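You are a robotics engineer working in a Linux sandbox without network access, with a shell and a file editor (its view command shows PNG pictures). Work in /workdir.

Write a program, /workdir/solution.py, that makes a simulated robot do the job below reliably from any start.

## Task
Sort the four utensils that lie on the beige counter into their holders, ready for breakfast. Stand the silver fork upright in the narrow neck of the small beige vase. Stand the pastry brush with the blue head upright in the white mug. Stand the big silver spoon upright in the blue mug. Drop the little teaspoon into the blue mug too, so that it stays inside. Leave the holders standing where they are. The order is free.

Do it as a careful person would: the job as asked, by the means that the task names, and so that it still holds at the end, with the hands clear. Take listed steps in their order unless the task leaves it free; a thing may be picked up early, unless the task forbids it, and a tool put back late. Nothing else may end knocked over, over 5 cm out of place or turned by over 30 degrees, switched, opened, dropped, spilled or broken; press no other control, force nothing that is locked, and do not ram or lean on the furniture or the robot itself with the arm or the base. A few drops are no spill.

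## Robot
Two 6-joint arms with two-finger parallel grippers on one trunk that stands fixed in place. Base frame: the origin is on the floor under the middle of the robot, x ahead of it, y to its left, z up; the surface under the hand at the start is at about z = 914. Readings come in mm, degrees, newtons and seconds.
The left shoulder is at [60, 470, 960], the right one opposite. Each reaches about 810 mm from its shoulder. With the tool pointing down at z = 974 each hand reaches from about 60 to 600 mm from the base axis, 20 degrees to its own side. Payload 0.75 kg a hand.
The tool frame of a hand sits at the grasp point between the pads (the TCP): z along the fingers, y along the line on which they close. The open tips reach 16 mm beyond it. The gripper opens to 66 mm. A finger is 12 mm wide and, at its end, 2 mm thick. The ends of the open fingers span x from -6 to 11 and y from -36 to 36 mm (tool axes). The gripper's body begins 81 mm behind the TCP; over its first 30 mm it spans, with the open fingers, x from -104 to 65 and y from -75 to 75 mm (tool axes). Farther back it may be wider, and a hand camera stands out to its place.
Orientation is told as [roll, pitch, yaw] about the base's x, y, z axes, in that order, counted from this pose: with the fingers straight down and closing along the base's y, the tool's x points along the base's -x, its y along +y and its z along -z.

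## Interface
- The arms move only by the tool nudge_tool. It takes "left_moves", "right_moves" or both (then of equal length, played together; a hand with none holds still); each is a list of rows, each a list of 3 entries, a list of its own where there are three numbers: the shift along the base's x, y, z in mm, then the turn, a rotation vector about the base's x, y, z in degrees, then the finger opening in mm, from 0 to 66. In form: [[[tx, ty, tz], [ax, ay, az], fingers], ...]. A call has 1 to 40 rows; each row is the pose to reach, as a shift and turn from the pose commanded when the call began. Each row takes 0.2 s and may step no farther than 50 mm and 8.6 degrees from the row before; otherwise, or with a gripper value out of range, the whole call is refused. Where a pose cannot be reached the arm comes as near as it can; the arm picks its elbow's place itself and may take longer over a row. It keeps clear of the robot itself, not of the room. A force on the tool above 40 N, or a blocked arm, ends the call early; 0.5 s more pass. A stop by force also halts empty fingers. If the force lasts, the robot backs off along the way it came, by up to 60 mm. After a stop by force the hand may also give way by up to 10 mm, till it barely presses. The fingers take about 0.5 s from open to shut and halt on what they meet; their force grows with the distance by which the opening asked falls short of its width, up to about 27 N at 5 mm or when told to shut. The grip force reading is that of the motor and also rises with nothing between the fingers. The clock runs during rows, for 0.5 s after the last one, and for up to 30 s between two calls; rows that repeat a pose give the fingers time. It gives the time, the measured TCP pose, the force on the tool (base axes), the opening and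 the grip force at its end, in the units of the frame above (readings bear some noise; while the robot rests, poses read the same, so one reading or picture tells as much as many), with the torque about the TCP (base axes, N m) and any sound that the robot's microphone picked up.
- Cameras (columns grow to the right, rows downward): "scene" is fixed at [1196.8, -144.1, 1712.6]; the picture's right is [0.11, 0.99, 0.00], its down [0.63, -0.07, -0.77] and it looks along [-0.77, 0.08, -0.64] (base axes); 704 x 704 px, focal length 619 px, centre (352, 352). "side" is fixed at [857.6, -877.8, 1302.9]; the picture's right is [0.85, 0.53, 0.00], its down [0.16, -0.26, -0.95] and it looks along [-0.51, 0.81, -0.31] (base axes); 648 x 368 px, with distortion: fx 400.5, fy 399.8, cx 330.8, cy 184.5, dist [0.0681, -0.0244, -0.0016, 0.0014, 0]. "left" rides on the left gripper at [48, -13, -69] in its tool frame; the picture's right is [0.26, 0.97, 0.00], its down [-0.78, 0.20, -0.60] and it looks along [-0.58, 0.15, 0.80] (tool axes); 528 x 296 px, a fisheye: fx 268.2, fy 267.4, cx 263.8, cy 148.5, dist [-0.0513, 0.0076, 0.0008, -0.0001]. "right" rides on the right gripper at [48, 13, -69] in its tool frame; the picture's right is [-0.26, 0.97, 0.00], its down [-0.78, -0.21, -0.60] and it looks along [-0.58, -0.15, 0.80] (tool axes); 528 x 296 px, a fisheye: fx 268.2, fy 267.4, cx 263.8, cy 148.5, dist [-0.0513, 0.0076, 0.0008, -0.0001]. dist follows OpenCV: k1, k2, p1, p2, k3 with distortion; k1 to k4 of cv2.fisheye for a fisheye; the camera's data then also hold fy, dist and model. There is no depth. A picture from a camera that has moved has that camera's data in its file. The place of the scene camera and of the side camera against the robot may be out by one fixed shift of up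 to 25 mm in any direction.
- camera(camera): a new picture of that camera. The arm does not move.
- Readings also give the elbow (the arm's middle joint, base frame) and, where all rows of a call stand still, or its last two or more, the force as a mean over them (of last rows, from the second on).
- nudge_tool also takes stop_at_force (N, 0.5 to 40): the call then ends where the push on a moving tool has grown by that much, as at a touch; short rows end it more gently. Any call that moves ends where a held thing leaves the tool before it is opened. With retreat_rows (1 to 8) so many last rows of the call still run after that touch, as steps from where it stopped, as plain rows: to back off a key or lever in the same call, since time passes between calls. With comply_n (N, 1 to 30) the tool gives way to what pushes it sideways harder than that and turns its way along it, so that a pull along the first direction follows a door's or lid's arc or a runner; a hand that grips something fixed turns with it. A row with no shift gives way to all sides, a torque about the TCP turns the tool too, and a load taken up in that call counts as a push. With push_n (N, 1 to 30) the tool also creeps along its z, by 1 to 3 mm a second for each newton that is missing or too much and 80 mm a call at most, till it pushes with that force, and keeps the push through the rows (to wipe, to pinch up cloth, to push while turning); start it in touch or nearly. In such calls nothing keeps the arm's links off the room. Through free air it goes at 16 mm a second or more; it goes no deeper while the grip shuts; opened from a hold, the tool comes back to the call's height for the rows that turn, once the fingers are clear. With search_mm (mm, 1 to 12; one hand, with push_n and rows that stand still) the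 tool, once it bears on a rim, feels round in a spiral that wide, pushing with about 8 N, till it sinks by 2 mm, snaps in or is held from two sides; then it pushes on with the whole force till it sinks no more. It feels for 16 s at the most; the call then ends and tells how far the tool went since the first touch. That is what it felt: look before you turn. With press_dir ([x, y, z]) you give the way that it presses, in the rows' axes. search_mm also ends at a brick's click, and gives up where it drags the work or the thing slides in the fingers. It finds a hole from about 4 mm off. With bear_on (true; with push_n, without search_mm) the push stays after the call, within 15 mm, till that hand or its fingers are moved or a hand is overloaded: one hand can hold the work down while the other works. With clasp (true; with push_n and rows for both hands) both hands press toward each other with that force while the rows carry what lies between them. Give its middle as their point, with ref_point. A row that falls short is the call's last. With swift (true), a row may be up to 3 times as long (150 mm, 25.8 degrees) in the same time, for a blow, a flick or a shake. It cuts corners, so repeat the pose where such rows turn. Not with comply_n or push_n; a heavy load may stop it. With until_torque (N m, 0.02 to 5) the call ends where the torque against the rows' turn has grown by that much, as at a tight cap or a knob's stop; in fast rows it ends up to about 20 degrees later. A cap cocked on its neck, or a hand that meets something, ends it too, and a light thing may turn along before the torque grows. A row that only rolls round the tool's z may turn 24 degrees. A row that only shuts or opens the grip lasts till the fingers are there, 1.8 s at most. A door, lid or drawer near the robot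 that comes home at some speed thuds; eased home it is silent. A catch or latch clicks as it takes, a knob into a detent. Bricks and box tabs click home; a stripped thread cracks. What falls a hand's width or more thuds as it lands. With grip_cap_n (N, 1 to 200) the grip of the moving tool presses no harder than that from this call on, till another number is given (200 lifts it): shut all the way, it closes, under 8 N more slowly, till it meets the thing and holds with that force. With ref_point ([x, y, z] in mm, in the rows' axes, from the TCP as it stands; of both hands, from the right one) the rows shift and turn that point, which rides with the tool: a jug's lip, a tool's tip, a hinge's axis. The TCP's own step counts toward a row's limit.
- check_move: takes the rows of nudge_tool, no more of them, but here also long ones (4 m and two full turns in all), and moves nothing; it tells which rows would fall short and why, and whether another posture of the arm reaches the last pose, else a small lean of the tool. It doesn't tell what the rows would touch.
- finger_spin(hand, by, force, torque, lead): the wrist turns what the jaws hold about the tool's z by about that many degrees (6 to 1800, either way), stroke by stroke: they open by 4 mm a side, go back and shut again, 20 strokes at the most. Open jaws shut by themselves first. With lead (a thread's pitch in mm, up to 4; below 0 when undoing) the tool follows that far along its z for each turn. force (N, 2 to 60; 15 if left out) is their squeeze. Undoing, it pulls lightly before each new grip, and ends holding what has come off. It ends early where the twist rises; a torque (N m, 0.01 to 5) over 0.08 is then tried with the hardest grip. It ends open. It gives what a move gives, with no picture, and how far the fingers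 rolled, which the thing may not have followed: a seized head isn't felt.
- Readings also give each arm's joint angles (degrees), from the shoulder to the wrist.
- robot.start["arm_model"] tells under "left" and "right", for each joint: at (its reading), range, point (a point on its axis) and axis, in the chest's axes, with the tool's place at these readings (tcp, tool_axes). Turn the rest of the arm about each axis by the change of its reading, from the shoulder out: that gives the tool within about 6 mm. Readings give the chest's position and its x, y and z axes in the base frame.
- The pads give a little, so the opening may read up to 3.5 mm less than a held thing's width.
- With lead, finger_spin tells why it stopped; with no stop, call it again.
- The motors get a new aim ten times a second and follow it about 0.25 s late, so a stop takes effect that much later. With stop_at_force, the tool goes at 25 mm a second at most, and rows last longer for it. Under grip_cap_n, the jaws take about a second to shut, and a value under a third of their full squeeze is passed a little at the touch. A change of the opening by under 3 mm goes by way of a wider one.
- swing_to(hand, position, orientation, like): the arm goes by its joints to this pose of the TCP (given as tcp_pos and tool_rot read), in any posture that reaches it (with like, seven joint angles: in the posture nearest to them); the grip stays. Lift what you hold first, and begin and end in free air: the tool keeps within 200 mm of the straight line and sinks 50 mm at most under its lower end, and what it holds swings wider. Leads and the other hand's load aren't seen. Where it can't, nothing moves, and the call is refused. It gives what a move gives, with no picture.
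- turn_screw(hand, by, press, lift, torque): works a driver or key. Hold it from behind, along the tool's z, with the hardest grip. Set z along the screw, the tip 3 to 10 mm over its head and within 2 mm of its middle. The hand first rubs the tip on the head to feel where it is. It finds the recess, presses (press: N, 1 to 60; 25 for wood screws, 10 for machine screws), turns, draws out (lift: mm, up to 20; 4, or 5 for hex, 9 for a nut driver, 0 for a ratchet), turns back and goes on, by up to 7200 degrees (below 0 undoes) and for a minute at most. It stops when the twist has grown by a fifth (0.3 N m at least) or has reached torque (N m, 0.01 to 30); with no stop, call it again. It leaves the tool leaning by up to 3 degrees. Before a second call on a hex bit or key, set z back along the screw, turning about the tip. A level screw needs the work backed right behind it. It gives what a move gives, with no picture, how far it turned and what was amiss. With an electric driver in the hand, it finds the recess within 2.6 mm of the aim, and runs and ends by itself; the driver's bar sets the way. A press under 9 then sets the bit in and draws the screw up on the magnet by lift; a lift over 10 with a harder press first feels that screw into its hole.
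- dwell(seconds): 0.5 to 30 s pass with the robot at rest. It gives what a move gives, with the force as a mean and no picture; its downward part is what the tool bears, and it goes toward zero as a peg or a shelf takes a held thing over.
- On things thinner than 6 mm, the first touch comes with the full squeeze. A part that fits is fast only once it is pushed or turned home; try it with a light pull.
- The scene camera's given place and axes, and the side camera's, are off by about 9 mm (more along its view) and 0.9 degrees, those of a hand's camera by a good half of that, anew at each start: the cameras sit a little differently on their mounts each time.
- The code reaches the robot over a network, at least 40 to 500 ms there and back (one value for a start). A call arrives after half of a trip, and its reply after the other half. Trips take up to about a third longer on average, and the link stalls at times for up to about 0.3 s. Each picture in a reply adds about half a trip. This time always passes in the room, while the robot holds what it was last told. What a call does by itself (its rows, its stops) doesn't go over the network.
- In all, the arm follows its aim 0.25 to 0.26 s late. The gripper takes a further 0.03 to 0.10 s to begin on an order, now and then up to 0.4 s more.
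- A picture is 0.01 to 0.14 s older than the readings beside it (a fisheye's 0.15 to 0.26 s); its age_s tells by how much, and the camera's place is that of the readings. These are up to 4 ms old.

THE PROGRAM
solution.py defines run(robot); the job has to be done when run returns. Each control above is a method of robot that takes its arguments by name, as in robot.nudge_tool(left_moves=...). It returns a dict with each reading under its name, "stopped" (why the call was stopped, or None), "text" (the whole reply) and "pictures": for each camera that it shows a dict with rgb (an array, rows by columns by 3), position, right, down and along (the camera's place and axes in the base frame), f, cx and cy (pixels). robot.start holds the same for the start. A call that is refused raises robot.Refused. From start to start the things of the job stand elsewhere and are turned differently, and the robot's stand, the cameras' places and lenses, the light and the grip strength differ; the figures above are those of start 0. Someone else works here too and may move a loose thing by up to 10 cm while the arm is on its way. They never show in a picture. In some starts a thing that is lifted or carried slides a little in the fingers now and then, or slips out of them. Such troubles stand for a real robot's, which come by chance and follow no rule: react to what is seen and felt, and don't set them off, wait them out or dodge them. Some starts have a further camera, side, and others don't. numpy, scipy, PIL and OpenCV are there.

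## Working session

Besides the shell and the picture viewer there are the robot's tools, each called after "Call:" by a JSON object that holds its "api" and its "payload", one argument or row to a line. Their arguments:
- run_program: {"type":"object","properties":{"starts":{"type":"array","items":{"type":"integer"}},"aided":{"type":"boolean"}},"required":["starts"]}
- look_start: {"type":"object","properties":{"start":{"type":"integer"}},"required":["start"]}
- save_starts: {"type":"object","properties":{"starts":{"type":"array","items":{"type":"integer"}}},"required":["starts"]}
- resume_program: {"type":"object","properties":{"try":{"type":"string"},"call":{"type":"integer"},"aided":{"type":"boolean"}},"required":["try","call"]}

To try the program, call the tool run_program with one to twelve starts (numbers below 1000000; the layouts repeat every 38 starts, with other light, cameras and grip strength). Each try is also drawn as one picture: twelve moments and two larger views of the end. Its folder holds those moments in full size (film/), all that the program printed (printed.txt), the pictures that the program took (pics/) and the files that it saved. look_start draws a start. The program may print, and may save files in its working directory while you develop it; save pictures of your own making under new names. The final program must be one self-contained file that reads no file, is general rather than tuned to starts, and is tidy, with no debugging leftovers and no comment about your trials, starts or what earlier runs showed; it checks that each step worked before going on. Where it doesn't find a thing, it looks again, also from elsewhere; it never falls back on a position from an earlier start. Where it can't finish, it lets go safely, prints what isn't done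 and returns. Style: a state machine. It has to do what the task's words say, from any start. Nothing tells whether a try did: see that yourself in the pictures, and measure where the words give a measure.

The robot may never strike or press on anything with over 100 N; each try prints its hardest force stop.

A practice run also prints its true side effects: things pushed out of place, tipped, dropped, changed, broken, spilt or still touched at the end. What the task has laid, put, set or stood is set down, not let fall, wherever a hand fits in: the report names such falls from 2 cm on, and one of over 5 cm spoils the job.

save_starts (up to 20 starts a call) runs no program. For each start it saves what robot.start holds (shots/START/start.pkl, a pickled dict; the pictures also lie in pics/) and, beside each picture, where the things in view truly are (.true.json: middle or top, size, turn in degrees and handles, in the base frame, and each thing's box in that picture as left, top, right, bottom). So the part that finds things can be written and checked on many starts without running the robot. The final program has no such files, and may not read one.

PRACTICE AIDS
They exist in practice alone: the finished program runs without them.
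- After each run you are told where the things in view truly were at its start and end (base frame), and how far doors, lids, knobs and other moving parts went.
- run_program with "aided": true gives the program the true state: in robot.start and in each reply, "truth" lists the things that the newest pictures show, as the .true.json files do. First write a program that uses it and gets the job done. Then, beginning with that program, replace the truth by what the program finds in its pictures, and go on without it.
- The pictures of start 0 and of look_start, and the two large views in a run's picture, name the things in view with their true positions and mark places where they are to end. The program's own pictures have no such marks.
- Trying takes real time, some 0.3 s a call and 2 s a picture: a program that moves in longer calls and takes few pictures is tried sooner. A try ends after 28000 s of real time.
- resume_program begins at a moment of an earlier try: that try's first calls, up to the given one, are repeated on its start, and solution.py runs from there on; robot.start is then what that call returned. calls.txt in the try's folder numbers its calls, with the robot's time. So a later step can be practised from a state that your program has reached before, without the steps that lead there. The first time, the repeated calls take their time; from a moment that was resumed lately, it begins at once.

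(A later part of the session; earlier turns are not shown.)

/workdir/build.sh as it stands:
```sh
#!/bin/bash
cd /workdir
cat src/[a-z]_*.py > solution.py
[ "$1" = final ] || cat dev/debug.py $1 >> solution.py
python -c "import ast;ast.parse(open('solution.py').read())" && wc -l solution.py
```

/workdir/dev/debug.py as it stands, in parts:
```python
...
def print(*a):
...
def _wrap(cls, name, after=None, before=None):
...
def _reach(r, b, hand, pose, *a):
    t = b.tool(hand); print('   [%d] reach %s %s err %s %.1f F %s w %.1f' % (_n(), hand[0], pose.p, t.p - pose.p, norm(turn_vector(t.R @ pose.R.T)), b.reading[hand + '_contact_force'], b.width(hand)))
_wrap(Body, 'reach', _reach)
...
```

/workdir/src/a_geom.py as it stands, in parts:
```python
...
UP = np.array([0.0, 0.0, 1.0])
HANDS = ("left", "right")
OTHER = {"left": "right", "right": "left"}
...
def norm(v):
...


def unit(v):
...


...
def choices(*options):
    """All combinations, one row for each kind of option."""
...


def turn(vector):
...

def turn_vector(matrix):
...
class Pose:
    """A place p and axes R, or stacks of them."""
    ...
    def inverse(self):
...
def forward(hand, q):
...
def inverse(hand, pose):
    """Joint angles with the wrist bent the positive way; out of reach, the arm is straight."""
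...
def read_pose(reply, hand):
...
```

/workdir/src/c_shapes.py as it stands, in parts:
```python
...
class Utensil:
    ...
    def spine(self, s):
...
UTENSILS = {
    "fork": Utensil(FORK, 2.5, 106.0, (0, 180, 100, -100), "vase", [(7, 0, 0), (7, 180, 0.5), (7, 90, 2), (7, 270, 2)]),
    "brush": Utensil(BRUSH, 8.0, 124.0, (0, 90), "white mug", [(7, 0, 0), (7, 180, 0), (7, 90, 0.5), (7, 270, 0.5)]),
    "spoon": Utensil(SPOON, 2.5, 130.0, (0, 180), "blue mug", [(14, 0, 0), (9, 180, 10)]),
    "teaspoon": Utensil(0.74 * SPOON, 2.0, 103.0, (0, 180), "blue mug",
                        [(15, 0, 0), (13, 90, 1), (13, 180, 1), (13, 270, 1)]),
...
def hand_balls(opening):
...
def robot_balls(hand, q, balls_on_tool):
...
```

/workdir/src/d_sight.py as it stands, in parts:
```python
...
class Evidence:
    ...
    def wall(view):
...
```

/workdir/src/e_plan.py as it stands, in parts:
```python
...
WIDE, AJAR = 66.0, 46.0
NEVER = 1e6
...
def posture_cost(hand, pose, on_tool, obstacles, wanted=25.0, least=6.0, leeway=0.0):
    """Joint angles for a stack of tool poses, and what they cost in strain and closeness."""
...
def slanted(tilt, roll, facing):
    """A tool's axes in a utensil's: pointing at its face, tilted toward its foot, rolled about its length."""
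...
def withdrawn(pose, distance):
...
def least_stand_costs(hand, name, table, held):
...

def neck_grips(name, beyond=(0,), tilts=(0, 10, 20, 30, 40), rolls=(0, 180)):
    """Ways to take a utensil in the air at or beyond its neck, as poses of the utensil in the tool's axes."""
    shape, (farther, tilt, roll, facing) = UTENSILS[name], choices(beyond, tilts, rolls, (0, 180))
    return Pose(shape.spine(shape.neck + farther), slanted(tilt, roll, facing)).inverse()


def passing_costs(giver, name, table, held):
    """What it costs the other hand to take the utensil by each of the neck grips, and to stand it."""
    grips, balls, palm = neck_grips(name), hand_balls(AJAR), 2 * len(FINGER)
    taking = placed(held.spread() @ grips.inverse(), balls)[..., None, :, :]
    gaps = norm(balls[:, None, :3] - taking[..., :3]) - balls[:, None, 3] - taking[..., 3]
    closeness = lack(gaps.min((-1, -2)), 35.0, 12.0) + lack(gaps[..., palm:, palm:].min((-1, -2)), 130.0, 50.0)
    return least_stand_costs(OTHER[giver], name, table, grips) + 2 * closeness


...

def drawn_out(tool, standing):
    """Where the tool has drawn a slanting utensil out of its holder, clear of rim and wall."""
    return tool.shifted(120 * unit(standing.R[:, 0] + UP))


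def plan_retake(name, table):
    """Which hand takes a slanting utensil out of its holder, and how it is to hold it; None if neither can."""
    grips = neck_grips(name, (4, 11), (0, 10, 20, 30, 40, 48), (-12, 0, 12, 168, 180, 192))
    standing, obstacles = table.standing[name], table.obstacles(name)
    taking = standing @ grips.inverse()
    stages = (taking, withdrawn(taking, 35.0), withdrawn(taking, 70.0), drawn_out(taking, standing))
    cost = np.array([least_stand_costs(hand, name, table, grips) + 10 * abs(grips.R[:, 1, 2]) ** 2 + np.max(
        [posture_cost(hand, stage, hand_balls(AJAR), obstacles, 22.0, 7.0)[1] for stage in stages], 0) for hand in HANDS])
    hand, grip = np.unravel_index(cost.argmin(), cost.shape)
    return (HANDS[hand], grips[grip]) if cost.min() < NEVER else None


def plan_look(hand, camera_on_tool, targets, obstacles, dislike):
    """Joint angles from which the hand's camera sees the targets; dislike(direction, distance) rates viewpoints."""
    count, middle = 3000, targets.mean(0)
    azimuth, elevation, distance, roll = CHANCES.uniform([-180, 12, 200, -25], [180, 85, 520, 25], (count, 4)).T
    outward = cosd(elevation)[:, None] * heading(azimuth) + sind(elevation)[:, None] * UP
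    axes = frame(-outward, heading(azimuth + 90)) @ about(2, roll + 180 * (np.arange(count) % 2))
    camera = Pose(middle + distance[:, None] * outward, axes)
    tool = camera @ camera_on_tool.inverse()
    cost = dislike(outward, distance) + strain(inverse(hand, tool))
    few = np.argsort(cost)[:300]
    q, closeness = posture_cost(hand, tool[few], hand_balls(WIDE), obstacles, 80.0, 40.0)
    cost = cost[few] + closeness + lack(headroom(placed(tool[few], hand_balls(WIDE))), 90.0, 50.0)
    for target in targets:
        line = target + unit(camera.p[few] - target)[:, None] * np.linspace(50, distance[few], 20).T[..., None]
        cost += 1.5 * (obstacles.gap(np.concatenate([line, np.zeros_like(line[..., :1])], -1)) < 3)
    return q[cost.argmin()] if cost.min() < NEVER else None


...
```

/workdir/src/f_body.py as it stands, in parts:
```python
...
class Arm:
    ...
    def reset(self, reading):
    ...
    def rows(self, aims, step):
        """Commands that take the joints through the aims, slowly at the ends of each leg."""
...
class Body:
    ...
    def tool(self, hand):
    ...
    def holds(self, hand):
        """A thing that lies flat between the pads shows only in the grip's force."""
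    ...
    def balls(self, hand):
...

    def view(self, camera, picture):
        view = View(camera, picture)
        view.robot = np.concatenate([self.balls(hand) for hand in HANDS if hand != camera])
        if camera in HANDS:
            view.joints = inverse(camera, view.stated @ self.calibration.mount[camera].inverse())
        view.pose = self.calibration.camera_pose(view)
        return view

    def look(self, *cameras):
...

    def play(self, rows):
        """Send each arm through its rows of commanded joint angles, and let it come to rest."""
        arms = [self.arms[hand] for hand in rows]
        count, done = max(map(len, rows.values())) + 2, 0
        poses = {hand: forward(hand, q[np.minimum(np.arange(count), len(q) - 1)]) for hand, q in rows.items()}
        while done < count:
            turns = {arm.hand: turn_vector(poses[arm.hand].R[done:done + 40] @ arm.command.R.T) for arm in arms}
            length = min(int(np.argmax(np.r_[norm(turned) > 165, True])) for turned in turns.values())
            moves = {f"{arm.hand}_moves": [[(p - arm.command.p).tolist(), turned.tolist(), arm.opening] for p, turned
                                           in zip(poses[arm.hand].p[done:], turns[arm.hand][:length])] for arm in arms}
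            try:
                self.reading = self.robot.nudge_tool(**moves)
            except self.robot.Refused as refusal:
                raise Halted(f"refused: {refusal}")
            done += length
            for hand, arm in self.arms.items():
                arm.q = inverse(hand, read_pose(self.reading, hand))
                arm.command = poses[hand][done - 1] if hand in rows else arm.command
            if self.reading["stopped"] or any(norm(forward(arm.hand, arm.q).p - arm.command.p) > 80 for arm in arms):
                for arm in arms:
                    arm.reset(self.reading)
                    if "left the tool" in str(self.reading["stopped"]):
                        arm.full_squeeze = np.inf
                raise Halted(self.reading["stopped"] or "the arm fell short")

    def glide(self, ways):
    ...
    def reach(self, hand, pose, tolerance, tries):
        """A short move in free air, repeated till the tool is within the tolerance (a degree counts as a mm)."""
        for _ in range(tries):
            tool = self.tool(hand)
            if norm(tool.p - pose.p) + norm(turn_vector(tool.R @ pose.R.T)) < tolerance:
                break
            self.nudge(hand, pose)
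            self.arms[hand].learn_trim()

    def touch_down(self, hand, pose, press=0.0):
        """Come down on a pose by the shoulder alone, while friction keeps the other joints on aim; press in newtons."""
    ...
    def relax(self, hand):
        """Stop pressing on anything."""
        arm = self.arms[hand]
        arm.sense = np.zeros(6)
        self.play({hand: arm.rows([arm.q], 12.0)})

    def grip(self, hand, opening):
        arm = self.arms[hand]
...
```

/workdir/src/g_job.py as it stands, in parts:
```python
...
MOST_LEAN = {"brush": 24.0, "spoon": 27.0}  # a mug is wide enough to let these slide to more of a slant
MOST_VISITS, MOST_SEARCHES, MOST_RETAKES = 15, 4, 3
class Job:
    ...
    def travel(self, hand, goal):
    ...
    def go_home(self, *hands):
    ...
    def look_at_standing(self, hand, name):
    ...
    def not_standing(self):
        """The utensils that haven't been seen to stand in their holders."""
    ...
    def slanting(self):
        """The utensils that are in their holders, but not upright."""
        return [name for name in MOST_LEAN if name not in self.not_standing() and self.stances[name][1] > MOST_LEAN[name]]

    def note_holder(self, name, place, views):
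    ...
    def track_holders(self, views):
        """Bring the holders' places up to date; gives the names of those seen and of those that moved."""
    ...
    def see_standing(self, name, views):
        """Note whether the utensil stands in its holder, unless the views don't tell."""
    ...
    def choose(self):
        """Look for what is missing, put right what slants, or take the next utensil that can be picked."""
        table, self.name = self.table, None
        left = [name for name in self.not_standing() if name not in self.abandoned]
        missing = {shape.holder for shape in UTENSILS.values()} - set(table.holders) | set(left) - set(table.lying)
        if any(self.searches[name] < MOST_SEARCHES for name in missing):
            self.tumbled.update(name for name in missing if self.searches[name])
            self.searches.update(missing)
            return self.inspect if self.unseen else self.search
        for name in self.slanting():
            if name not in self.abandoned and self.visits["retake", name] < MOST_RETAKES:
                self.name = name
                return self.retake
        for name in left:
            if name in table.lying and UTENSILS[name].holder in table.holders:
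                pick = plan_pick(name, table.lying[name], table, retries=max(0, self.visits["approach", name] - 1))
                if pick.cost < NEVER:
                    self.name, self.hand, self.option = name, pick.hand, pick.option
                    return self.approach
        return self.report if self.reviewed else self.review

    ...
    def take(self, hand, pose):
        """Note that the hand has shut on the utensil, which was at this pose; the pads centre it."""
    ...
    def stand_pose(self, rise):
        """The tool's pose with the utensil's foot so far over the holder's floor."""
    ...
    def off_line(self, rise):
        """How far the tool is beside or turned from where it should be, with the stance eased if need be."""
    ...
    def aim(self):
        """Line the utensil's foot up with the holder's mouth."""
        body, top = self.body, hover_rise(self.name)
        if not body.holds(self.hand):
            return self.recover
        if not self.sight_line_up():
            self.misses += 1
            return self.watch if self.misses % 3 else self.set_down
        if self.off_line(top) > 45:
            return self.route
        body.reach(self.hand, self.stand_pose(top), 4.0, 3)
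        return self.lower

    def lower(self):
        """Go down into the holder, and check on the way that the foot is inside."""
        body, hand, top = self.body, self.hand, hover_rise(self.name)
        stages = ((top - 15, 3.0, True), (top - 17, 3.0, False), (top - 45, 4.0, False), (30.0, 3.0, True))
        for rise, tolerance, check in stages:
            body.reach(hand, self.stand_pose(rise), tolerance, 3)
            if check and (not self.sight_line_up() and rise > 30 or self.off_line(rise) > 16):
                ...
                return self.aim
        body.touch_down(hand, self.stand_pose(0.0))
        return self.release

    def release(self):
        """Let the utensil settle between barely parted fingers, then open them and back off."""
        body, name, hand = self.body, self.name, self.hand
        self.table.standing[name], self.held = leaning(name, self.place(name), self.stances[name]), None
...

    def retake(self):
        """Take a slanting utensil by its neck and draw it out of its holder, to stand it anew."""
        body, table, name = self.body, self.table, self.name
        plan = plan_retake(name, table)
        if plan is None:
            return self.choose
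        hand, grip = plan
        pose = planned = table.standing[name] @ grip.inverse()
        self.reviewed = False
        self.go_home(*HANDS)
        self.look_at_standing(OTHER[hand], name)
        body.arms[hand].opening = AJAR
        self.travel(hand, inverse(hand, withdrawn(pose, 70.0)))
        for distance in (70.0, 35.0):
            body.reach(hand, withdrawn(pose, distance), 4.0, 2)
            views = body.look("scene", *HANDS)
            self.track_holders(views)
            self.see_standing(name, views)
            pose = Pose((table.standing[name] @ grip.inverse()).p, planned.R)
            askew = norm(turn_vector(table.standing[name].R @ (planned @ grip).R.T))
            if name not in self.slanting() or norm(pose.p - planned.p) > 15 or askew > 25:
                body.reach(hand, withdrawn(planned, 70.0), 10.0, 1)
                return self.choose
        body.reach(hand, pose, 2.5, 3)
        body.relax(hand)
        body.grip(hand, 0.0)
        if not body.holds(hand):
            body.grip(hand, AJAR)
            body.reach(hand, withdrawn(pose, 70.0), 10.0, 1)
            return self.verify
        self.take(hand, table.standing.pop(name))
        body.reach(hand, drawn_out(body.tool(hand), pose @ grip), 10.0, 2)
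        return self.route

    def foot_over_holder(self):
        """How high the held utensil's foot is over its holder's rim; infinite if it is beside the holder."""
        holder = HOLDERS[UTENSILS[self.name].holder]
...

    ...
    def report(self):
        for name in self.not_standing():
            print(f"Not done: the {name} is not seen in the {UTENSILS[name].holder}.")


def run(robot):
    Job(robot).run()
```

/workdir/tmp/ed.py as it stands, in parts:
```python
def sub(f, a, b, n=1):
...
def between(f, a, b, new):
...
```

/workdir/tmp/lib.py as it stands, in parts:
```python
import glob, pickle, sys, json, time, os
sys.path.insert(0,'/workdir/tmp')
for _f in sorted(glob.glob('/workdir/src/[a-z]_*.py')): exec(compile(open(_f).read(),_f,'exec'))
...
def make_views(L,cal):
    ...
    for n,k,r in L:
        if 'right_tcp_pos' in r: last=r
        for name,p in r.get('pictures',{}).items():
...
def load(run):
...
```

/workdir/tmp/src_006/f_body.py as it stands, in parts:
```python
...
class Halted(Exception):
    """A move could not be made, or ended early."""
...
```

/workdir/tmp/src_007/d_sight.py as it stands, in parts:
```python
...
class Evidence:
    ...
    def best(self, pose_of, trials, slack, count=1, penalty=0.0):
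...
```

```bash
cd /workdir && tmp/show.sh 020_start21 60 135 | cut -c1-170
```

```text
 [61] standing brush [170. 7. 0.] q=0.74 seen=2.3 lean 12 az 173 | vs truth dc [-0.3 -1.4 -2.2] z [ 920. 1121.6]/[920, 1125] tilt 101 yaw 175.0 (78,173)
[61] t=160 CHOOSE brush right [172.8 12.1 178.8]
[61] t=160 RETAKE brush right [172.8 12.1 178.8]
 [62] glide l vias 0 to [ 0. -19. 91. 0. 108. 0.] err [ 0.5 0.2 -0.1]
 [63] glide r vias 1 to [ 0. -19. 91. 0. 108. 0.] err [ 0.7 -0.1 -0.7]
 [64] glide l vias 0 to [-62. 20. 57. 13. 69. -11.] err [-0.6 -1. -0.7]
 [65] glide r vias 1 to [ 73. 34. 95. -105. 91. 130.] err [0.8 0.6 0. ]
 [65] reach r [ 387.7 -68.6 1030.1] err [0.8 0.6 0. ] 0.3 F [-6.8, -14.9, 3] w 46.6
 [68] standing brush [172.8 12.1 178.8] q=0.67 seen=2.3 lean 12 az 171 | vs truth dc [-0.5 -0.6 -2. ] z [ 920. 1122.]/[920, 1125] tilt 101 yaw 175.0 (78,171)
 [69] reach r [ 421.5 -72.7 1037.9] err [-0.2 0.1 -1.2] 0.6 F [-6, -11.2, 2.6] w 46.6
 [72] standing brush [171.3 11.5 180.6] q=0.69 seen=2.2 lean 12 az 171 | vs truth dc [-0.4 -0.8 -2.2] z [ 920. 1121.6]/[920, 1125] tilt 101 yaw 175.0 (78,171)
 [75] reach r [ 455.3 -78. 1045.2] err [ 0.3 0.7 -1.3] 0.2 F [-1.5, 4.6, -12.4] w 46.6
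 [77] grip r 0 -> 19.6/27.2 F [-1.6, 3.8, -0.6] z 1044.3
 [78] STOPPED stopped in row 8 (right hand): the force on the tool passed its limit at 40 N (the readings are from after the stop) (hand on the other arm); the commanded 
Interrupted in retake: stopped in row 8 (right hand): the force on the tool passed its limit at 40 N (the readings are from after the stop) (hand on the other arm); the c
[78] t=220 RECOVER brush right [171.3 12. 180.6]
 [79] grip r 0 -> 19.6/27.2 F [-0.4, -0.3, 0.2] z 1053.9
 [80] STOPPED stopped in row 10 (right hand): the force on the tool passed its limit at 40 N (the readings are from after the stop) (hand on the other arm); the commanded
Interrupted in recover: stopped in row 10 (right hand): the force on the tool passed its limit at 40 N (the readings are from after the stop) (hand on the other arm); the
[80] t=225 RECOVER brush right [171.3 12. 180.6]
 [81] grip r 0 -> 19.6/27.0 F [4, 5.9, 2] z 1074.2
Interrupted in recover: the arm fell short
[82] t=230 RECOVER brush right [171.3 12. 180.6]
 [83] grip r 0 -> 19.6/26.6 F [5.7, 11.7, -31.6] z 1097.6
 [84] STOPPED stopped in row 3 (right hand): the force on the tool passed its limit at 40 N (the readings are from after the stop) (hand on the other arm); the commanded 
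Interrupted in recover: stopped in row 3 (right hand): the force on the tool passed its limit at 40 N (the readings are from after the stop) (hand on the other arm); the 
[84] t=233 RECOVER brush right [171.3 12. 180.6]
 [85] grip r 0 -> 19.6/27.2 F [4.4, 6, 1.2] z 1102.5
Interrupted in recover: the arm fell short
[87] t=239 RECOVER brush right [171.3 12. 180.6]
 [88] grip r 0 -> 19.6/27.3 F [6.6, 12.1, -24.7] z 1128.4
 [90] reach r [ 482.5 -53.4 1153.6] err [ -7.3 -11.6 34.5] 3.4 F [0.2, -0.3, 3.8] w 19.6
 [91] grip l 46 -> 46.4/1.3 F [-2.9, 1.8, -0.5] z 1197.8
[91] t=248 ROUTE brush right [171.3 12. 180.6]
[91] t=248 CARRY brush right [170. 7. 180. 0.]
Interrupted in carry: the arm fell short
[92] t=254 RECOVER brush right [170. 7. 180. 0.]
 [93] grip r 0 -> 19.6/27.1 F [0.8, 0.6, 2.3] z 1185.9
 [94] grip l 46 -> 45.9/0.1 F [8.9, -0.6, 7.4] z 1222.2
[94] t=258 ROUTE brush right [170. 7. 180. 0.]
[94] t=258 CARRY brush right [170. 7. 180. 0.]
 [95] glide l vias 0 to [ 0. -19. 91. 0. 108. 0.] err [-3.6 0.6 1.3]
 [96] glide r vias 0 to [ 64. 24. 72. -99. 75. 99.] err [-5.3 -5.4 37.9]
[96] t=262 WATCH brush right [170. 7. 180. 0.]
 [97] glide l vias 0 to [-51. 10. 53. 3. 83. 37.] err [ 0.1 -0.5 0.1]
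[97] t=267 AIM brush right [170. 7. 180. 0.]
 [99] held q=0.83 seen=1.6 foot moved [ 0.9 2.8 -1.9] tcp-in-utensil [127.9 5.6 6.3] w=19.6 | vs truth dc [-0.2 3.1 -3. ] z [1113.1 1317.4]/[1114, 1322] tilt 97 yaw -166.
 [99] held q=0.78 seen=1.6 foot moved [ 1.3 2.3 -3.1] tcp-in-utensil [128.2 -4.5 4. ] w=19.6 | vs truth dc [ 0. 2. -3.2] z [1112.8 1317.2]/[1114, 1322] tilt 97 yaw -166.0
 [102] reach r [ 464.8 -84.2 1158.1] err [ -5.5 -11.2 31.1] 2.9 F [-2.3, -5.9, -0.1] w 19.6
[102] t=280 LOWER brush right [170. 7. 180. 0.]
 [105] reach r [ 464.8 -84.2 1143.1] err [ -5.1 -10.5 39.4] 4.3 F [-1.9, 0, 2.9] w 19.6
 [107] held q=0.74 seen=1.8 foot moved [-1.4 0.6 -0.2] tcp-in-utensil [126.5 6.2 5.7] w=19.6 | vs truth dc [ 0.1 3.7 -0.5] z [1057.6 1262.3]/[1056, 1265] tilt 97 yaw -154
 [107] held q=0.72 seen=1.8 foot moved [-1.2 0.1 -1.4] tcp-in-utensil [126.6 -6.2 4. ] w=19.6 | vs truth dc [ 0.2 3.6 -0.6] z [1057.4 1262.2]/[1056, 1265] tilt 97 yaw -15
 [110] reach r [ 464.1 -84.5 1139.7] err [ -6.3 -10.6 33.1] 3.2 F [0, 1.6, 5.2] w 19.6
 [113] reach r [ 461.8 -84.1 1111.7] err [ -5.3 -10.2 39. ] 4.2 F [1.5, -0.7, 5.1] w 19.6
 [116] reach r [ 459.9 -83.7 1075.7] err [ -6.1 -11.2 42.4] 4.6 F [1.7, 2.2, 4.4] w 19.6
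 [118] held q=0.73 seen=1.7 foot moved [-3. -2.9 0.4] tcp-in-utensil [123.5 4.5 5.8] w=19.6 | vs truth dc [-1.2 2.4 2. ] z [ 996.2 1200.6]/[992, 1201] tilt 97 yaw -155.0 
 [118] held q=0.73 seen=1.7 foot moved [-3.6 -3.5 -1.2] tcp-in-utensil [122.8 -4.8 4. ] w=19.6 | vs truth dc [-1.3 2.5 2.7] z [ 996.8 1201.2]/[992, 1201] tilt 97 yaw -155
 [121] reach r [ 459.3 -83.7 1055.8] err [-4.5 -9.5 39.7] 3.6 F [0.5, -1.8, 2.3] w 19.6
 [123] reach r [ 460.2 -81.7 1042.7] err [-5.3 -9.1 51.2] 5.0 F [1.6, 3.1, 4.4] w 19.4
[123] t=332 RELEASE brush right [170. 7. 180. 0.]
 RELEASE tcp-in-utensil [123.5 4.5 5.8] stance [170. 7. 180. 0.]
 [125] PEEK down lean 8 foot [1002, 1211] c [457, -92, 1107]
 [126] grip r 25 -> 27.7/13.0 F [1, 3.6, -0.3] z 1129.3
 [127] PEEK parted lean 7 foot [987, 1196] c [454, -95, 1091]
 [128] grip r 46 -> 46.5/0.0 F [2.6, 4, -6.1] z 1130.3
 [129] PEEK open lean 8 foot [987, 1196] c [452, -101, 1092]
 [131] reach r [ 405.6 -79.8 1135. ] err [-4.9 -9. 29.6] 2.7 F [3.8, 7, 3.9] w 46.5
 [132] PEEK off lean 90 foot [914, 925] c [477, -195, 920]
[132] t=345 VERIFY brush right [170. 7. 180. 0.]
 [135] standing brush [170. 7. 180.] q=0.24 seen=1.2 lean 39 az 86 | vs truth dc [ 15.4 134.2 79.9] z [ 919.9 1080.2]/[914, 925] tilt 0 yaw -69.0 (50,86)
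[135] t=345 CHOOSE brush right [170. 7. 180. 0.]
[135] t=345 INSPECT None right None
```

```bash
cd /workdir && tmp/show.sh 020_start231 228 256 | cut -c1-190
```

```text
 [229] glide r vias 0 to [ 79. -2. 120. -125. 68. -54.] err [0.3 0.8 2.9]
[229] t=556 AIM brush left [70. 7. 0. 0.]
 [231] held q=0.46 seen=1.7 foot moved [ 0.2 3.1 -0.8] tcp-in-utensil [132.3 -7.5 7.8] w=19.4 | vs truth dc [11.9 5. -1.2] z [1078.2 1283.9]/[1080, 1284] tilt 75 yaw 51.0 (85,83)
 [231] held q=0.47 seen=1.7 foot moved [-0.2 4.7 0.2] tcp-in-utensil [133. 7. 1.5] w=19.4 | vs truth dc [11.6 4.8 -1.8] z [1077.5 1283.4]/[1080, 1284] tilt 75 yaw 51.0 (85,87)
 [233] reach l [ 427.6 22.9 1162. ] err [-0.3 0.1 0.3] 0.1 F [18, -14, 6.5] w 19.4
[233] t=564 LOWER brush left [70. 7. 0. 0.]
 [235] reach l [ 427.6 22.9 1147. ] err [-0.1 -0.7 -1.8] 0.4 F [19, -14.5, 7.9] w 19.3
 [237] held q=0.48 seen=1.7 foot moved [0.1 0.6 1.8] tcp-in-utensil [133.6 -8.2 6.2] w=19.3 | vs truth dc [11.9 6.6 -2.9] z [1013. 1217.3]/[1018, 1219] tilt 73 yaw 54.0 (82,71)
 [237] held q=0.47 seen=1.7 foot moved [0.4 1. 4.1] tcp-in-utensil [135.4 7.1 2. ] w=19.3 | vs truth dc [10.8 5.7 -4.4] z [1011.3 1216. ]/[1018, 1219] tilt 73 yaw 54.0 (82,75)
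 [238] reach l [ 426.1 21.8 1146.5] err [1.1 2. 0. ] 0.5 F [10, -7.2, 0] w 18.7
 [239] reach l [ 426.8 23.9 1118.5] err [-1.4 -0.8 0.6] 0.2 F [16, -13.3, 4.6] w 18.7
 [240] reach l [ 427.4 25.5 1082.5] err [-0.9 -0.1 2.5] 0.3 F [1.3, -1.5, 5.6] w 18.7
 [242] held q=0.49 seen=1.3 foot moved [-0.4 -0.4 0.5] tcp-in-utensil [133.7 -8.2 6.2] w=18.7 | vs truth dc [11.4 7.2 -3.2] z [ 952.6 1157.1]/[957, 1158] tilt 73 yaw 57.0 (83,72)
 [242] held q=0.47 seen=1.3 foot moved [-3.6 -0.5 0.5] tcp-in-utensil [131.2 8.6 5.4] w=18.7 | vs truth dc [12.4 8.5 -0.9] z [ 955.2 1159.2]/[957, 1158] tilt 73 yaw 57.0 (81,72)
 [244] reach l [ 426.2 27.6 1066.3] err [-0.4 -0. -1.3] 0.3 F [16.4, -11.6, 0.5] w 18.8
 [246] reach l [ 428. 26. 1052.5] err [-0.1 2.2 0.1] 0.2 F [-5.9, 2.9, 1.3] w 18.8
[246] t=588 RELEASE brush left [70. 7. 0. 0.]
 RELEASE tcp-in-utensil [133.7 -8.2 6.2] stance [70. 7. 0. 0.]
 [248] PEEK down lean 16 foot [924, 1125] c [423, 15, 1025]
 [249] grip l 25 -> 24.9/0.1 F [0.9, -1.1, 2.3] z 1053.2
 [250] PEEK parted lean 18 foot [920, 1121] c [421, 17, 1020]
 [251] grip l 46 -> 45.7/0.0 F [-0.4, -0.1, -0.1] z 1052.7
 [252] PEEK open lean 23 foot [920, 1116] c [425, 17, 1018]
 [253] reach l [ 418.3 74.8 1081.9] err [ 0.5 0.8 -3. ] 0.5 F [11.1, -10.7, -1.4] w 45.7
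 [254] PEEK off lean 26 foot [920, 1111] c [429, 18, 1016]
[254] t=597 VERIFY brush left [70. 7. 0. 0.]
```

```bash
cd /workdir && cat > tmp/t50.py <<'E'
import sys; sys.path.insert(0,'/workdir/tmp')
from lib import *
L=load(sys.argv[1]); a,b=int(sys.argv[2]),int(sys.argv[3]); h=sys.argv[4]
for n,name,k,r in L:
    if a<=n<=b and name=='nudge_tool':
        m=k.get(h+'_moves')
        print(n,'rows',m and len(m),'last',m and np.round(m[-1][0]),m and np.round(m[-1][1]),'pos',r[h+'_tcp_pos'],'F',r[h+'_contact_force'],'| ',r['text'].split('\n')[0][:330].replace('time:',''))
E
python tmp/t50.py 020_start21 77 96 right; sed -n '/^def between_pads/,/^def rolled/p' src/d_sight.py; tmp/show.sh 020_start231 205 228 | cut -c1-200;  python tmp/pics.py 3 1 020_start231:216,217,218,230,231,237
```

```text
77 rows 4 last [-0. -0.  0.] [ 0. -0. -0.] pos [465.5, -96.9, 1034.2] F [-1.6, 3.8, -0.6] |   217.6
78 rows 15 last [-16.  -2. 127.] [1. 0. 1.] pos [468.8, -93.6, 1043.4] F [-0.4, 0.2, -0.6] |   220.3
79 rows 4 last [0. 0. 0.] [-0.  0.  0.] pos [468.9, -93.7, 1043.3] F [-0.4, -0.3, 0.2] |   221.9
80 rows 13 last [ -2.  -2. 110.] [ 1. -0.  1.] pos [478.6, -83.7, 1063.3] F [5.0, 7.5, 1.2] |   224.7
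81 rows 4 last [0. 0. 0.] [0. 0. 0.] pos [478.5, -83.9, 1062.9] F [4.0, 5.9, 2.0] |   226.4
82 rows 11 last [-2. -2. 91.] [ 1. -0.  1.] pos [484.7, -75.4, 1084.8] F [4.2, 10.6, -32.2] |   229.5
83 rows 4 last [ 0. -0.  0.] [ 0. -0.  0.] pos [485.0, -75.7, 1085.8] F [5.7, 11.7, -31.6] |   231.2
84 rows 9 last [-2. -3. 69.] [ 1. -0.  1.] pos [486.4, -72.8, 1091.3] F [5.4, 7.5, 2.8] |   232.6
85 rows 4 last [0. 0. 0.] [ 0. -0.  0.] pos [486.1, -72.8, 1090.7] F [4.4, 6.0, 1.2] |   234.3
86 rows 9 last [-2. -2. 63.] [ 1. -0.  1.] pos [489.6, -68.2, 1106.9] F [-0.2, 2.0, -21.8] |   237.1
87 rows 7 last [-2. -3. 25.] [ 1. -2.  0.] pos [492.1, -66.8, 1115.1] F [5.3, 11.6, -26.7] |   239.4
88 rows 4 last [0. 0. 0.] [0. 0. 0.] pos [492.2, -66.9, 1116.3] F [6.6, 12.1, -24.7] |   241.1
89 rows 7 last [-2. -3. 38.] [ 1. -0.  0.] pos [485.5, -74.7, 1197.1] F [1.1, 0.8, -7.9] |   243.4
90 rows 9 last [  5.   5. -47.] [-3.  2. -1.] pos [485.3, -76.9, 1175.8] F [0.2, -0.3, 3.8] |   246.1
91 rows None last None None pos [485.9, -77.7, 1175.1] F [0.6, -1.7, 3.1] |   248.0
92 rows None last None None pos [485.8, -76.7, 1174.0] F [-0.4, -2.6, 2.1] |   254.4
93 rows 4 last [ 0. -0.  0.] [ 0. -0. -0.] pos [485.8, -76.6, 1173.6] F [0.8, 0.6, 2.3] |   256.0
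94 rows None last None None pos [485.5, -76.4, 1172.8] F [0.9, -0.1, 2.8] |   257.6
95 rows None last None None pos [485.5, -76.3, 1172.3] F [-0.7, -1.4, 2.4] |   260.0
96 rows 7 last [-21. -29.  71.] [12. -7. -0.] pos [470.8, -95.2, 1227.6] F [11.7, 20.6, 4.5] |   262.3
def between_pads(name, held):
    """The point of a held utensil's spine at which the pads grip it, in the tool's axes."""
    spine = held.apply(UTENSILS[name].spine(np.arange(UTENSILS[name].length)))
    return spine[norm((spine - [0.0, 0.0, 8.0]) * [1.0, 0.0, 0.3]).argmin()]


def fit_held(name, views, tool, held, place, solids):
    """The utensil's pose in the tool's axes, where it may have slid and swung between the pads."""
    closing, along, pivot = np.array([0.0, 1.0, 0.0]), unit(held.R[:, 0] * [1, 0, 1]), between_pads(name, held)
    across = np.cross(along, closing)

    def pose_of(change):
        aside, skew, roll, slide, shift, swing = np.moveaxis(change[..., None], -2, 0)
        turned = Pose(pivot + aside * closing, turn(swing * closing) @ turn(skew * across + roll * along))
        return tool @ turned @ Pose(held.p - pivot + slide * along + shift * across, held.R)

    evidence = Evidence(views, UTENSILS[name].outline, tool @ held, solids, mouth_of(name, place))
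    trials = choices((-3, 0, 3), (0,), (0,), np.arange(-24, 25, 6), np.arange(-6, 7, 3), np.arange(-44, 45, 2)).T
    found = evidence.search(pose_of, trials, [3.0, 2.0, 8.0, 5.0, 3.0, 2.0], np.zeros(6), [5, 4, 20, 10, 5, 15])
    return replace(found, pose=tool.inverse() @ found.pose)


def rolled(name, held, roll):
 [205] glide r vias 0 to [ 40. 6. 69. 12. 74. -78.] err [-1.6 -0. -1.8]
 [206] glide l vias 0 to [-49. 1. 95. -12. 35. 15.] err [-1.9 0.4 -3.9]
 [207] reach l [ 378.3 66.8 1098.9] err [ 0.5 -0.4 2.9] 0.3 F [-9.9, 9.7, -5.7] w 45.8
 [210] standing brush [117.5 7.6 185. ] q=0.71 seen=2.2 lean 7 az 118 | vs truth dc [ 2.6 4. -1.7] z [ 919.9 1124.8]/[920, 1127] tilt 82 yaw 120.0 (83,118)
 [211] reach l [ 392.7 43.2 1076.6] err [0.3 0.7 2. ] 0.3 F [-7.4, 10.5, -1.5] w 45.8
 [214] standing brush [117.9 6.8 171.2] q=0.71 seen=2.4 lean 7 az 118 | vs truth dc [ 2.6 3.8 -1.8] z [ 919.9 1124.6]/[920, 1127] tilt 82 yaw 120.0 (82,118)
 [217] reach l [ 406.6 20.6 1053.9] err [-0.3 0.7 -1.7] 0.4 F [9, -11.4, -0.6] w 45.8
 [219] grip l 0 -> 19.9/29.3 F [-2.1, 2.7, 0] z 1053.3
 [220] reach l [ 403.8 29.3 1173. ] err [1.8 2.6 2.9] 0.4 F [0.1, -1.1, -8.4] w 19.8
[220] t=520 ROUTE brush left [117.9 7.3 171.2]
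[220] t=520 CARRY brush left [110. 7. 180. 0.]
 [221] glide r vias 0 to [ 0. -19. 91. 0. 108. 0.] err [-0.6 -0.9 -1.2]
 [222] glide l vias 0 to [-50. 17. 52. -7. 63. 6.] err [-0.3 -0.6 0.5]
[222] t=527 WATCH brush left [110. 7. 180. 0.]
 [223] glide r vias 0 to [ 33. -11. 130. 143. 53. 32.] err [ 0.2 0.2 -0.3]
[223] t=534 AIM brush left [110. 7. 180. 0.]
 [225] held q=0.44 seen=1.5 foot moved [ -2.5 -12.9 -3.8] tcp-in-utensil [130.7 -3.1 -2.2] w=19.3 | vs truth dc [2.4 1.7 2. ] z [1081.5 1287.4]/[1079, 1285] tilt 78 yaw 66.0 (83,76)
 [225] held q=0.53 seen=1.5 foot moved [ 9.4 -0.7 -10.6] tcp-in-utensil [133. -5. 6.2] w=19.3 | vs truth dc [ 7.1 11.5 -1.6] z [1077.4 1284. ]/[1079, 1285] tilt 78 yaw 66.0 (86,42)
[225] t=534 ROUTE brush left [110. 7. 180. 0.]
[225] t=534 CARRY brush left [70. 7. 0. 0.]
 [226] glide r vias 0 to [ 0. -19. 91. 0. 108. 0.] err [-2.6 0.5 1.1]
 [227] glide l vias 0 to [-37. 32. 30. -44. 83. 50.] err [-0.6 0.1 1.6]
[227] t=547 WATCH brush left [70. 7. 0. 0.]
```

View /workdir/tmp/m.png

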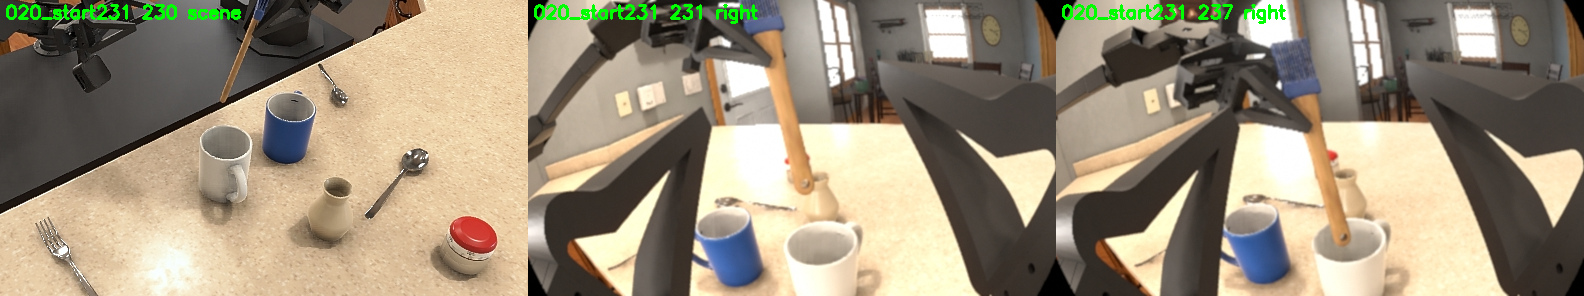

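```bash
cd /workdir && cat > tmp/t51.py <<'E'
import sys; sys.path.insert(0,'/workdir/tmp')
from lib import *
import glob
res=[]
for d in sorted(glob.glob('/workdir/runs/01[12]_*'))+sorted(glob.glob('/workdir/runs/009_*')):
    run=d.split('/')[-1]
    if not os.path.exists(d+'/log.pkl'): continue
    L=load(run); st=None; best=(999,); zerr=[]
    for n,name,k,r in L:
        if name=='state': st=k
        if name=='nudge_tool' and st['state'] not in('hand_over',):
            B={h:robot_balls(h,inverse(h,read_pose(r,h)),hand_balls(r[h+'_grip_width'])) for h in HANDS}
            g=(cdist(B['left'][:,:3],B['right'][:,:3])-B['left'][:,3:]-B['right'][:,3]).min()
            if g<best[0]: best=(round(g),n,st['state'],st['name'])
    res.append((best,run))
for b in sorted(res)[:10]: print(b)
E
python tmp/t51.py; for r in runs/01[12]_*; do grep -B1 " RELEASE " $r/debug.txt | grep reach | sed 's/.*err \[\([^]]*\)\].*/\1/' ; done | awk '{print $3}' | sort -n | awk '{a[NR]=$1} END{print NR,a[1],a[2],a[int(NR/2)],a[NR-3],a[NR-2],a[NR-1],a[NR]}'; python - <<'E'
import sys; sys.path.insert(0,'/workdir/tmp')
from lib import *
L=load('020_start21')
for n,name,k,r in L:
    if name=='nudge_tool' and n in(82,): print(r['text'][:1500])
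E
```

```text
((11, 176, 'aim', 'spoon'), '009_start79')
((32, 150, 'recover', 'spoon'), '011_start165')
((51, 153, 'aim', 'teaspoon'), '009_start126')
((60, 170, 'aim', 'teaspoon'), '009_start118')
((64, 88, 'lower', 'brush'), '009_start128')
((64, 173, 'aim', 'teaspoon'), '011_start169')
((64, 175, 'watch', 'teaspoon'), '012_start190')
((65, 77, 'watch', 'brush'), '009_start122')
((65, 150, 'aim', 'teaspoon'), '011_start158')
((65, 154, 'aim', 'teaspoon'), '012_start20')
96 -4. -3.5 -0. 3.7 3.9 8.6 11.1
time: 229.5
left_tcp_pos: [396.8, 31.2, 1188.2]
left_tool_rot: [5.7, -43.6, -46.3]
left_contact_force: [0.3, 13.0, 9.9]
left_mean force: [0.11, 13.09, 8.62]
left_ft_torque: [-0.12, 0.65, 0.0]
left_grip_width: 63.9
left_grip_force: 0.1
left_joint angles: [57.2, 15.4, 0.0, 55.4, -14.2, 67.6, 13.5]
left_elbow: [133.5, 355.8, 1232.4]
right_tcp_pos: [484.7, -75.4, 1084.8]
right_tool_rot: [-98.8, -82.6, 85.9]
right_contact_force: [4.2, 10.6, -32.2]
right_mean force: [3.85, 9.42, -33.08]
right_ft_torque: [-0.09, -2.25, 0.88]
right_grip_width: 19.6
right_grip_force: 27.2
right_joint angles: [62.3, 32.7, 0.0, 76.6, -96.1, 76.3, 102.9]
right_elbow: [160.8, -281.6, 1179.3]
right joints allow a turn about the tool's z of: [70.0, -270.0]
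chest position: [-0.2, 0.2, 960.1]
chest axes: [[1.0, 0.0, 0.0], [0.0, 1.0, 0.0], [0.0, 0.0, 1.0]]
stops so far: 2, the hardest at 40 N
```

```bash
cd /workdir && PYTHONPATH=tmp python - <<'E'
from ed import *
f='src/f_body.py'
sub(f,'''            if self.reading["stopped"] or any(norm(forward(arm.hand, arm.q).p - arm.command.p) > 80 for arm in arms):
                for arm in arms:
                    arm.reset(self.reading)
                    if "left the tool" in str(self.reading["stopped"]):
                        arm.full_squeeze = np.inf
                raise Halted(self.reading["stopped"] or "the arm fell short")
''','''            if self.reading["stopped"]:
                for arm in arms:
                    arm.reset(self.reading)
                    if "left the tool" in str(self.reading["stopped"]):
                        arm.full_squeeze = np.inf
                raise Halted(self.reading["stopped"])
            for arm in arms:
                if norm(forward(arm.hand, arm.q).p - arm.command.p) > most_short:
                    self.relax(arm.hand)
                    arm.reset(self.reading)
                    raise Halted("the arm fell short")
''')
sub(f,'''    def play(self, rows):''','''    def play(self, rows, most_short=60.0):''')
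sub(f,'''        self.play({hand: arm.rows([arm.q], 12.0)})

    def grip''','''        self.play({hand: arm.rows([arm.q], 12.0)}, np.inf)

    def grip''')
sub(f,'''    def view(self, camera, picture):''','''    def gap_to_other(self, hand, pose):
        """How far this arm would be from the other one, with its tool at the pose."""
        own, other = robot_balls(hand, inverse(hand, pose), hand_balls(AJAR)), self.balls(OTHER[hand])
        return (cdist(own[:, :3], other[:, :3]) - own[:, 3:] - other[:, 3]).min()

    def view(self, camera, picture):''')
f='src/g_job.py'
sub(f,'''        if self.off_line(top) > 45:
''','''        if self.off_line(top) > 45 or body.gap_to_other(self.hand, self.stand_pose(top)) < 20:
''')
sub(f,'''        body.touch_down(hand, self.stand_pose(0.0))
        return self.release
''','''        body.touch_down(hand, self.stand_pose(0.0))
        if body.tool(hand).p[2] > self.stand_pose(0.0).p[2] + 18:
            body.relax(hand)
            return self.recover
        return self.release
''')
sub(f,'''        return [name for name in MOST_LEAN if name not in self.not_standing() and self.stances[name][1] > MOST_LEAN[name]]
''','''        return [name for name, most in MOST_LEAN.items()
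                if name not in self.not_standing() and self.stances[name][1] > most]
''')
between(f,'    def retake(self):','    def foot_over_holder','''    def retake(self):
        """Take a slanting utensil by its neck and draw it out of its holder, to stand it anew."""
        body, table, name = self.body, self.table, self.name
        plan = plan_retake(name, table)
        if plan is None:
            return self.choose
        self.reviewed, (hand, grip) = False, plan
        pose = planned = table.standing[name] @ grip.inverse()
        self.go_home(*HANDS)
        self.look_at_standing(OTHER[hand], name)
        body.arms[hand].opening = AJAR
        self.travel(hand, inverse(hand, withdrawn(pose, 70.0)))
        for distance, cameras in ((70.0, HANDS), (35.0, [hand])):
            body.reach(hand, withdrawn(pose, distance), 4.0, 2)
            views = body.look("scene", *cameras)
            self.track_holders(views)
            self.see_standing(name, views)
            pose = table.standing[name] @ grip.inverse()
            pose = Pose(pose.p, squared(planned.R, table.standing[name].R[:, 0]))
            if name not in self.slanting() or norm(pose.p - planned.p) > 15:
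                body.reach(hand, withdrawn(planned, 70.0), 10.0, 1)
                return self.choose
            self.go_home(OTHER[hand])
        body.reach(hand, pose, 2.5, 3)
        body.relax(hand)
        body.grip(hand, 0.0)
        if not body.holds(hand):
            body.grip(hand, AJAR)
            body.reach(hand, withdrawn(pose, 70.0), 10.0, 1)
            return self.verify
        self.take(hand, table.standing.pop(name))
        body.reach(hand, drawn_out(body.tool(hand), pose @ grip), 10.0, 2)
        return self.route

''')
E
sed -n '/^def frame/,/^def arm_joints/p' src/a_geom.py; python - <<'E'
import sys; sys.path.insert(0,'/workdir/tmp')
from lib import *
import glob
# how far the measured pose lies from the reckoned command in ordinary runs
out=[]
for d in sorted(glob.glob('/workdir/runs/01[12]_*')):
    L=load(d.split('/')[-1])
    for n,name,k,r in L:
        if name=='played':
            for h,(c,q) in k.items(): out.append((round(norm(forward(h,c).p-forward(h,q).p)),d[-12:],n))
print(len(out),sorted(out)[-8:])
E
```

```text
def frame(z, x_hint):
    """Axes (as columns) with the given z, and x as near to the hint as can be."""
    z = unit(z)
    y = unit(np.cross(z, x_hint))
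    return np.stack([np.cross(y, z), y, np.broadcast_to(z, y.shape)], -1)


class Pose:
    """A place p and axes R, or stacks of them."""

    def __init__(self, p, R):
        self.p, self.R = np.asarray(p, float), np.asarray(R, float)

    def __matmul__(self, other):
        return Pose(self.p + (self.R @ other.p[..., None])[..., 0], self.R @ other.R)

    def __getitem__(self, index):
        return Pose(self.p[index], self.R[index])

    def spread(self):
        """With one more stack axis, so that each pose meets all of another stack."""
        return Pose(self.p[..., None, :], self.R[..., None, :, :])

    def inverse(self):
        back = np.swapaxes(self.R, -1, -2)
        return Pose(-(back @ self.p[..., None])[..., 0], back)

    def apply(self, points):
        return np.asarray(points, float) @ np.swapaxes(self.R, -1, -2) + self.p[..., None, :]

    def point(self, local):
        return self.p + self.R @ np.asarray(local, float)

    def shifted(self, shift):
        return Pose(self.p + shift, self.R)

    def adjusted(self, change):
        """Shifted by change[:3] and turned about its own place by change[3:]."""
        return Pose(self.p + change[:3], turn(change[3:]) @ self.R)


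# ---------------------------------------------------------------- kinematics

TOOL_DOWN = np.diag([-1.0, 1.0, -1.0])
TOOL_IN_LINK = np.array([[0.0, 0.0, 1.0], [0.0, 1.0, 0.0], [-1.0, 0.0, 0.0]])
UPPER_ARM = np.array([60.0, 0.0, 300.0])
FOREARM = 300.0
WRIST_TO_TCP = 200.0
SHOULDER = {hand: np.array([60.0, 470.0 * SIDE[hand], 960.0]) for hand in HANDS}


def arm_joints(hand, q):
3152 [(48, '/012_start26', 94), (48, '/012_start26', 98), (49, '011_start163', 59), (50, '/011_start79', 42), (50, '011_start163', 64), (51, '011_start169', 51), (52, '/012_start26', 273), (55, '/012_start26', 95)]
```

```bash
cd /workdir && PYTHONPATH=tmp python - <<'E'
from ed import *
sub('src/f_body.py','most_short=60.0','most_short=80.0')
sub('src/f_body.py','''        """A short move in free air, repeated till the tool is within the tolerance (a degree counts as a mm)."""
        for _ in range(tries):
            tool = self.tool(hand)
            if norm(tool.p - pose.p) + norm(turn_vector(tool.R @ pose.R.T)) < tolerance:
''','''        """A short move in free air, repeated till the tool is within the tolerance."""
        for _ in range(tries):
            if self.tool(hand).distance(pose) < tolerance:
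''')
sub('src/a_geom.py','''    def shifted(self, shift):''','''    def distance(self, other):
        """How far two poses are apart; a degree counts as a mm."""
        return norm(self.p - other.p) + norm(turn_vector(self.R @ other.R.T))

    def shifted(self, shift):''')
f='src/e_plan.py'
between(f,'def neck_grips','def passing_costs','''def neck_grips(name, stations, tilts=(0, 10, 20, 30, 40), rolls=(0, 180)):
    """Ways to take a utensil in the air, this far beyond its neck, as poses of the utensil in the tool's axes."""
    shape, (station, tilt, roll, facing) = UTENSILS[name], choices(stations, tilts, rolls, (0, 180))
    return Pose(shape.spine(shape.neck + station), slanted(tilt, roll, facing)).inverse()


'''.replace('stations, tilts=','stations=(0,), tilts='))
between(f,'def drawn_out','def plan_look','''def drawn_out(tool, standing):
    """Where the tool has drawn a slanting utensil out of its holder, clear of rim and wall."""
    return tool.shifted(120 * unit(standing.R[:, 0] + UP))


def following(tool, before, now):
    """The tool's pose, moved along with a utensil but not rolled with it."""
    return Pose((now @ before.inverse() @ tool).p, turn(np.degrees(np.cross(before.R[:, 0], now.R[:, 0]))) @ tool.R)


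def plan_retake(name, table):
    """Which hand takes a utensil out of its holder, at what pose, and how it holds it once the pads have squared it."""
    standing, obstacles, tilts = table.standing[name], table.obstacles(name), (0, 10, 20, 30, 40, 48)
    grips, best, least = neck_grips(name, (4, 11), tilts), None, NEVER
    for hand in HANDS:
        onward = least_stand_costs(hand, name, table, grips)
        for twist in (0, -12, 12, -24, 24):
            poses = standing @ neck_grips(name, (4, 11), tilts, (twist, twist + 180)).inverse()
            stages = (poses, withdrawn(poses, 35.0), withdrawn(poses, 70.0), drawn_out(poses, standing))
            cost = np.max([posture_cost(hand, stage, hand_balls(AJAR), obstacles, 22.0, 7.0)[1] for stage in stages], 0)
            cost += onward + (twist / 18) ** 2
            if cost.min() < least:
                best, least = (hand, poses[cost.argmin()], grips[cost.argmin()]), cost.min()
    return best


''')
f='src/g_job.py'
between(f,'    def retake(self):','    def foot_over_holder','''    def retake(self):
        """Take a slanting utensil by its neck and draw it out of its holder, to stand it anew."""
        body, table, name = self.body, self.table, self.name
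        plan, before = plan_retake(name, table), table.standing[name]
        if plan is None:
            return self.choose
        hand, planned, grip = plan
        self.reviewed, pose = False, planned
        self.go_home(*HANDS)
        self.look_at_standing(OTHER[hand], name)
        body.arms[hand].opening = AJAR
        self.travel(hand, inverse(hand, withdrawn(pose, 70.0)))
        for distance, cameras in ((70.0, HANDS), (35.0, [hand])):
            body.reach(hand, withdrawn(pose, distance), 4.0, 2)
            views = body.look("scene", *cameras)
            self.track_holders(views)
            self.see_standing(name, views)
            pose = following(planned, before, table.standing[name])
            if name not in self.slanting() or pose.distance(planned) > 20:
                body.reach(hand, withdrawn(planned, 70.0), 10.0, 1)
                return self.choose
            self.go_home(OTHER[hand])
        body.reach(hand, pose, 2.5, 3)
        body.relax(hand)
        body.grip(hand, 0.0)
        if not body.holds(hand):
            body.grip(hand, AJAR)
            body.reach(hand, withdrawn(pose, 70.0), 10.0, 1)
            return self.verify
        self.hand, self.held = hand, grip
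        body.reach(hand, drawn_out(body.tool(hand), table.standing.pop(name)), 10.0, 2)
        return self.route

''')
sub(f,'''            if name not in self.abandoned and self.visits["retake", name] < MOST_RETAKES:
''','''            alone = [UTENSILS[other].holder for other in table.standing].count(UTENSILS[name].holder) == 1
            if alone and name not in self.abandoned and self.visits["retake", name] < MOST_RETAKES:
''')
sub(f,'''is not seen in the {UTENSILS[name].holder}.")
''','''is not seen in the {UTENSILS[name].holder}.")
        for name in self.slanting():
            print(f"The {name} is in the {UTENSILS[name].holder}, but leans by {self.stances[name][1]:.0f} degrees.")
''')
E
awk 'length>120' src/*.py; cat tmp/t43.py | head -40; cat tmp/dry.sh
```

```text
import sys; sys.path.insert(0,'/workdir/tmp')
exec(open('/workdir/tmp/t42.py').read().split("if __name__")[0].replace("    print(f'{i:2d}',' | '.join(out),flush=True)","    return T,out").replace("az=s[0];","az=s[0]; ST[name]=s;"))
ST={}
import time
for i in range(int(sys.argv[1]),38,2):
    ST.clear(); T,out=plan(i); res=[]
    for name,daz,roll in (('brush',0,None),('brush',90,0),('spoon',0,0),('spoon',180,180)):
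        if name not in T.standing: continue
        keep=T.standing[name]; s=ST[name]
        T.standing[name]=leaning(name,T.holders[UTENSILS[name].holder],np.array([s[0]+daz,34.,s[2] if roll is None else roll]))
        t0=time.time(); p=plan_retake(name,T)
        if p: 
            t=T.standing[name]@p[1].inverse(); g=p[1].inverse()
            res.append(f'{p[0][0]} s{g.p[0]:.0f} t{np.degrees(np.arcsin(-g.R[0,2])):.0f} el{np.degrees(np.arcsin(-t.R[2,2])):.0f}'.ljust(16))
        else: res.append('-'.ljust(16))
        T.standing[name]=keep
    print(f'{i:2d}',out[-1],'|',' '.join(res),f'{time.time()-t0:.1f}s',flush=True)
python tmp/fake.py "$@" > tmp/o1.txt; grep -E "=====|plan |Interr|Not done|Trace|Error|HAND_OVER|SET_DOWN|RELEASE" tmp/o1.txt | sed -e 's/np.float64//; s/Pick(cost=//; s/, hand=/ /; s/, option=array//; s/\(\.[0-9]\)[0-9]*/\1/g; s/\[[0-9]*\] t=.*cpu=[0-9]* //; s/RELEASE [a-z]* [a-z]*/>/; s/HAND_OVER.*/HAND/; s/[.,]* \+/ /g' | tr -d "()'" | paste -sd' ' | sed 's/=====/\n/g; s/ plan//g; s/right/R/g; s/left/L/g; s/\.\]/]/g' | cut -c1-330
```

```bash
cd /workdir && cat > dev/v_slant.py <<'E'


def variant(robot):
    keep = {n: UTENSILS[n].stances for n in ('brush', 'spoon')}
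    UTENSILS['brush'].stances = [(28, r, c) for _, r, c in keep['brush']]
    UTENSILS['spoon'].stances = [(31, 0, 0)]
    def restore(r, job):
        if job.name in keep: UTENSILS[job.name].stances = keep[job.name]
    _wrap(Job, 'release', after=restore)
E
./build.sh dev/v_slant.py
```

```text
2083 solution.py
```

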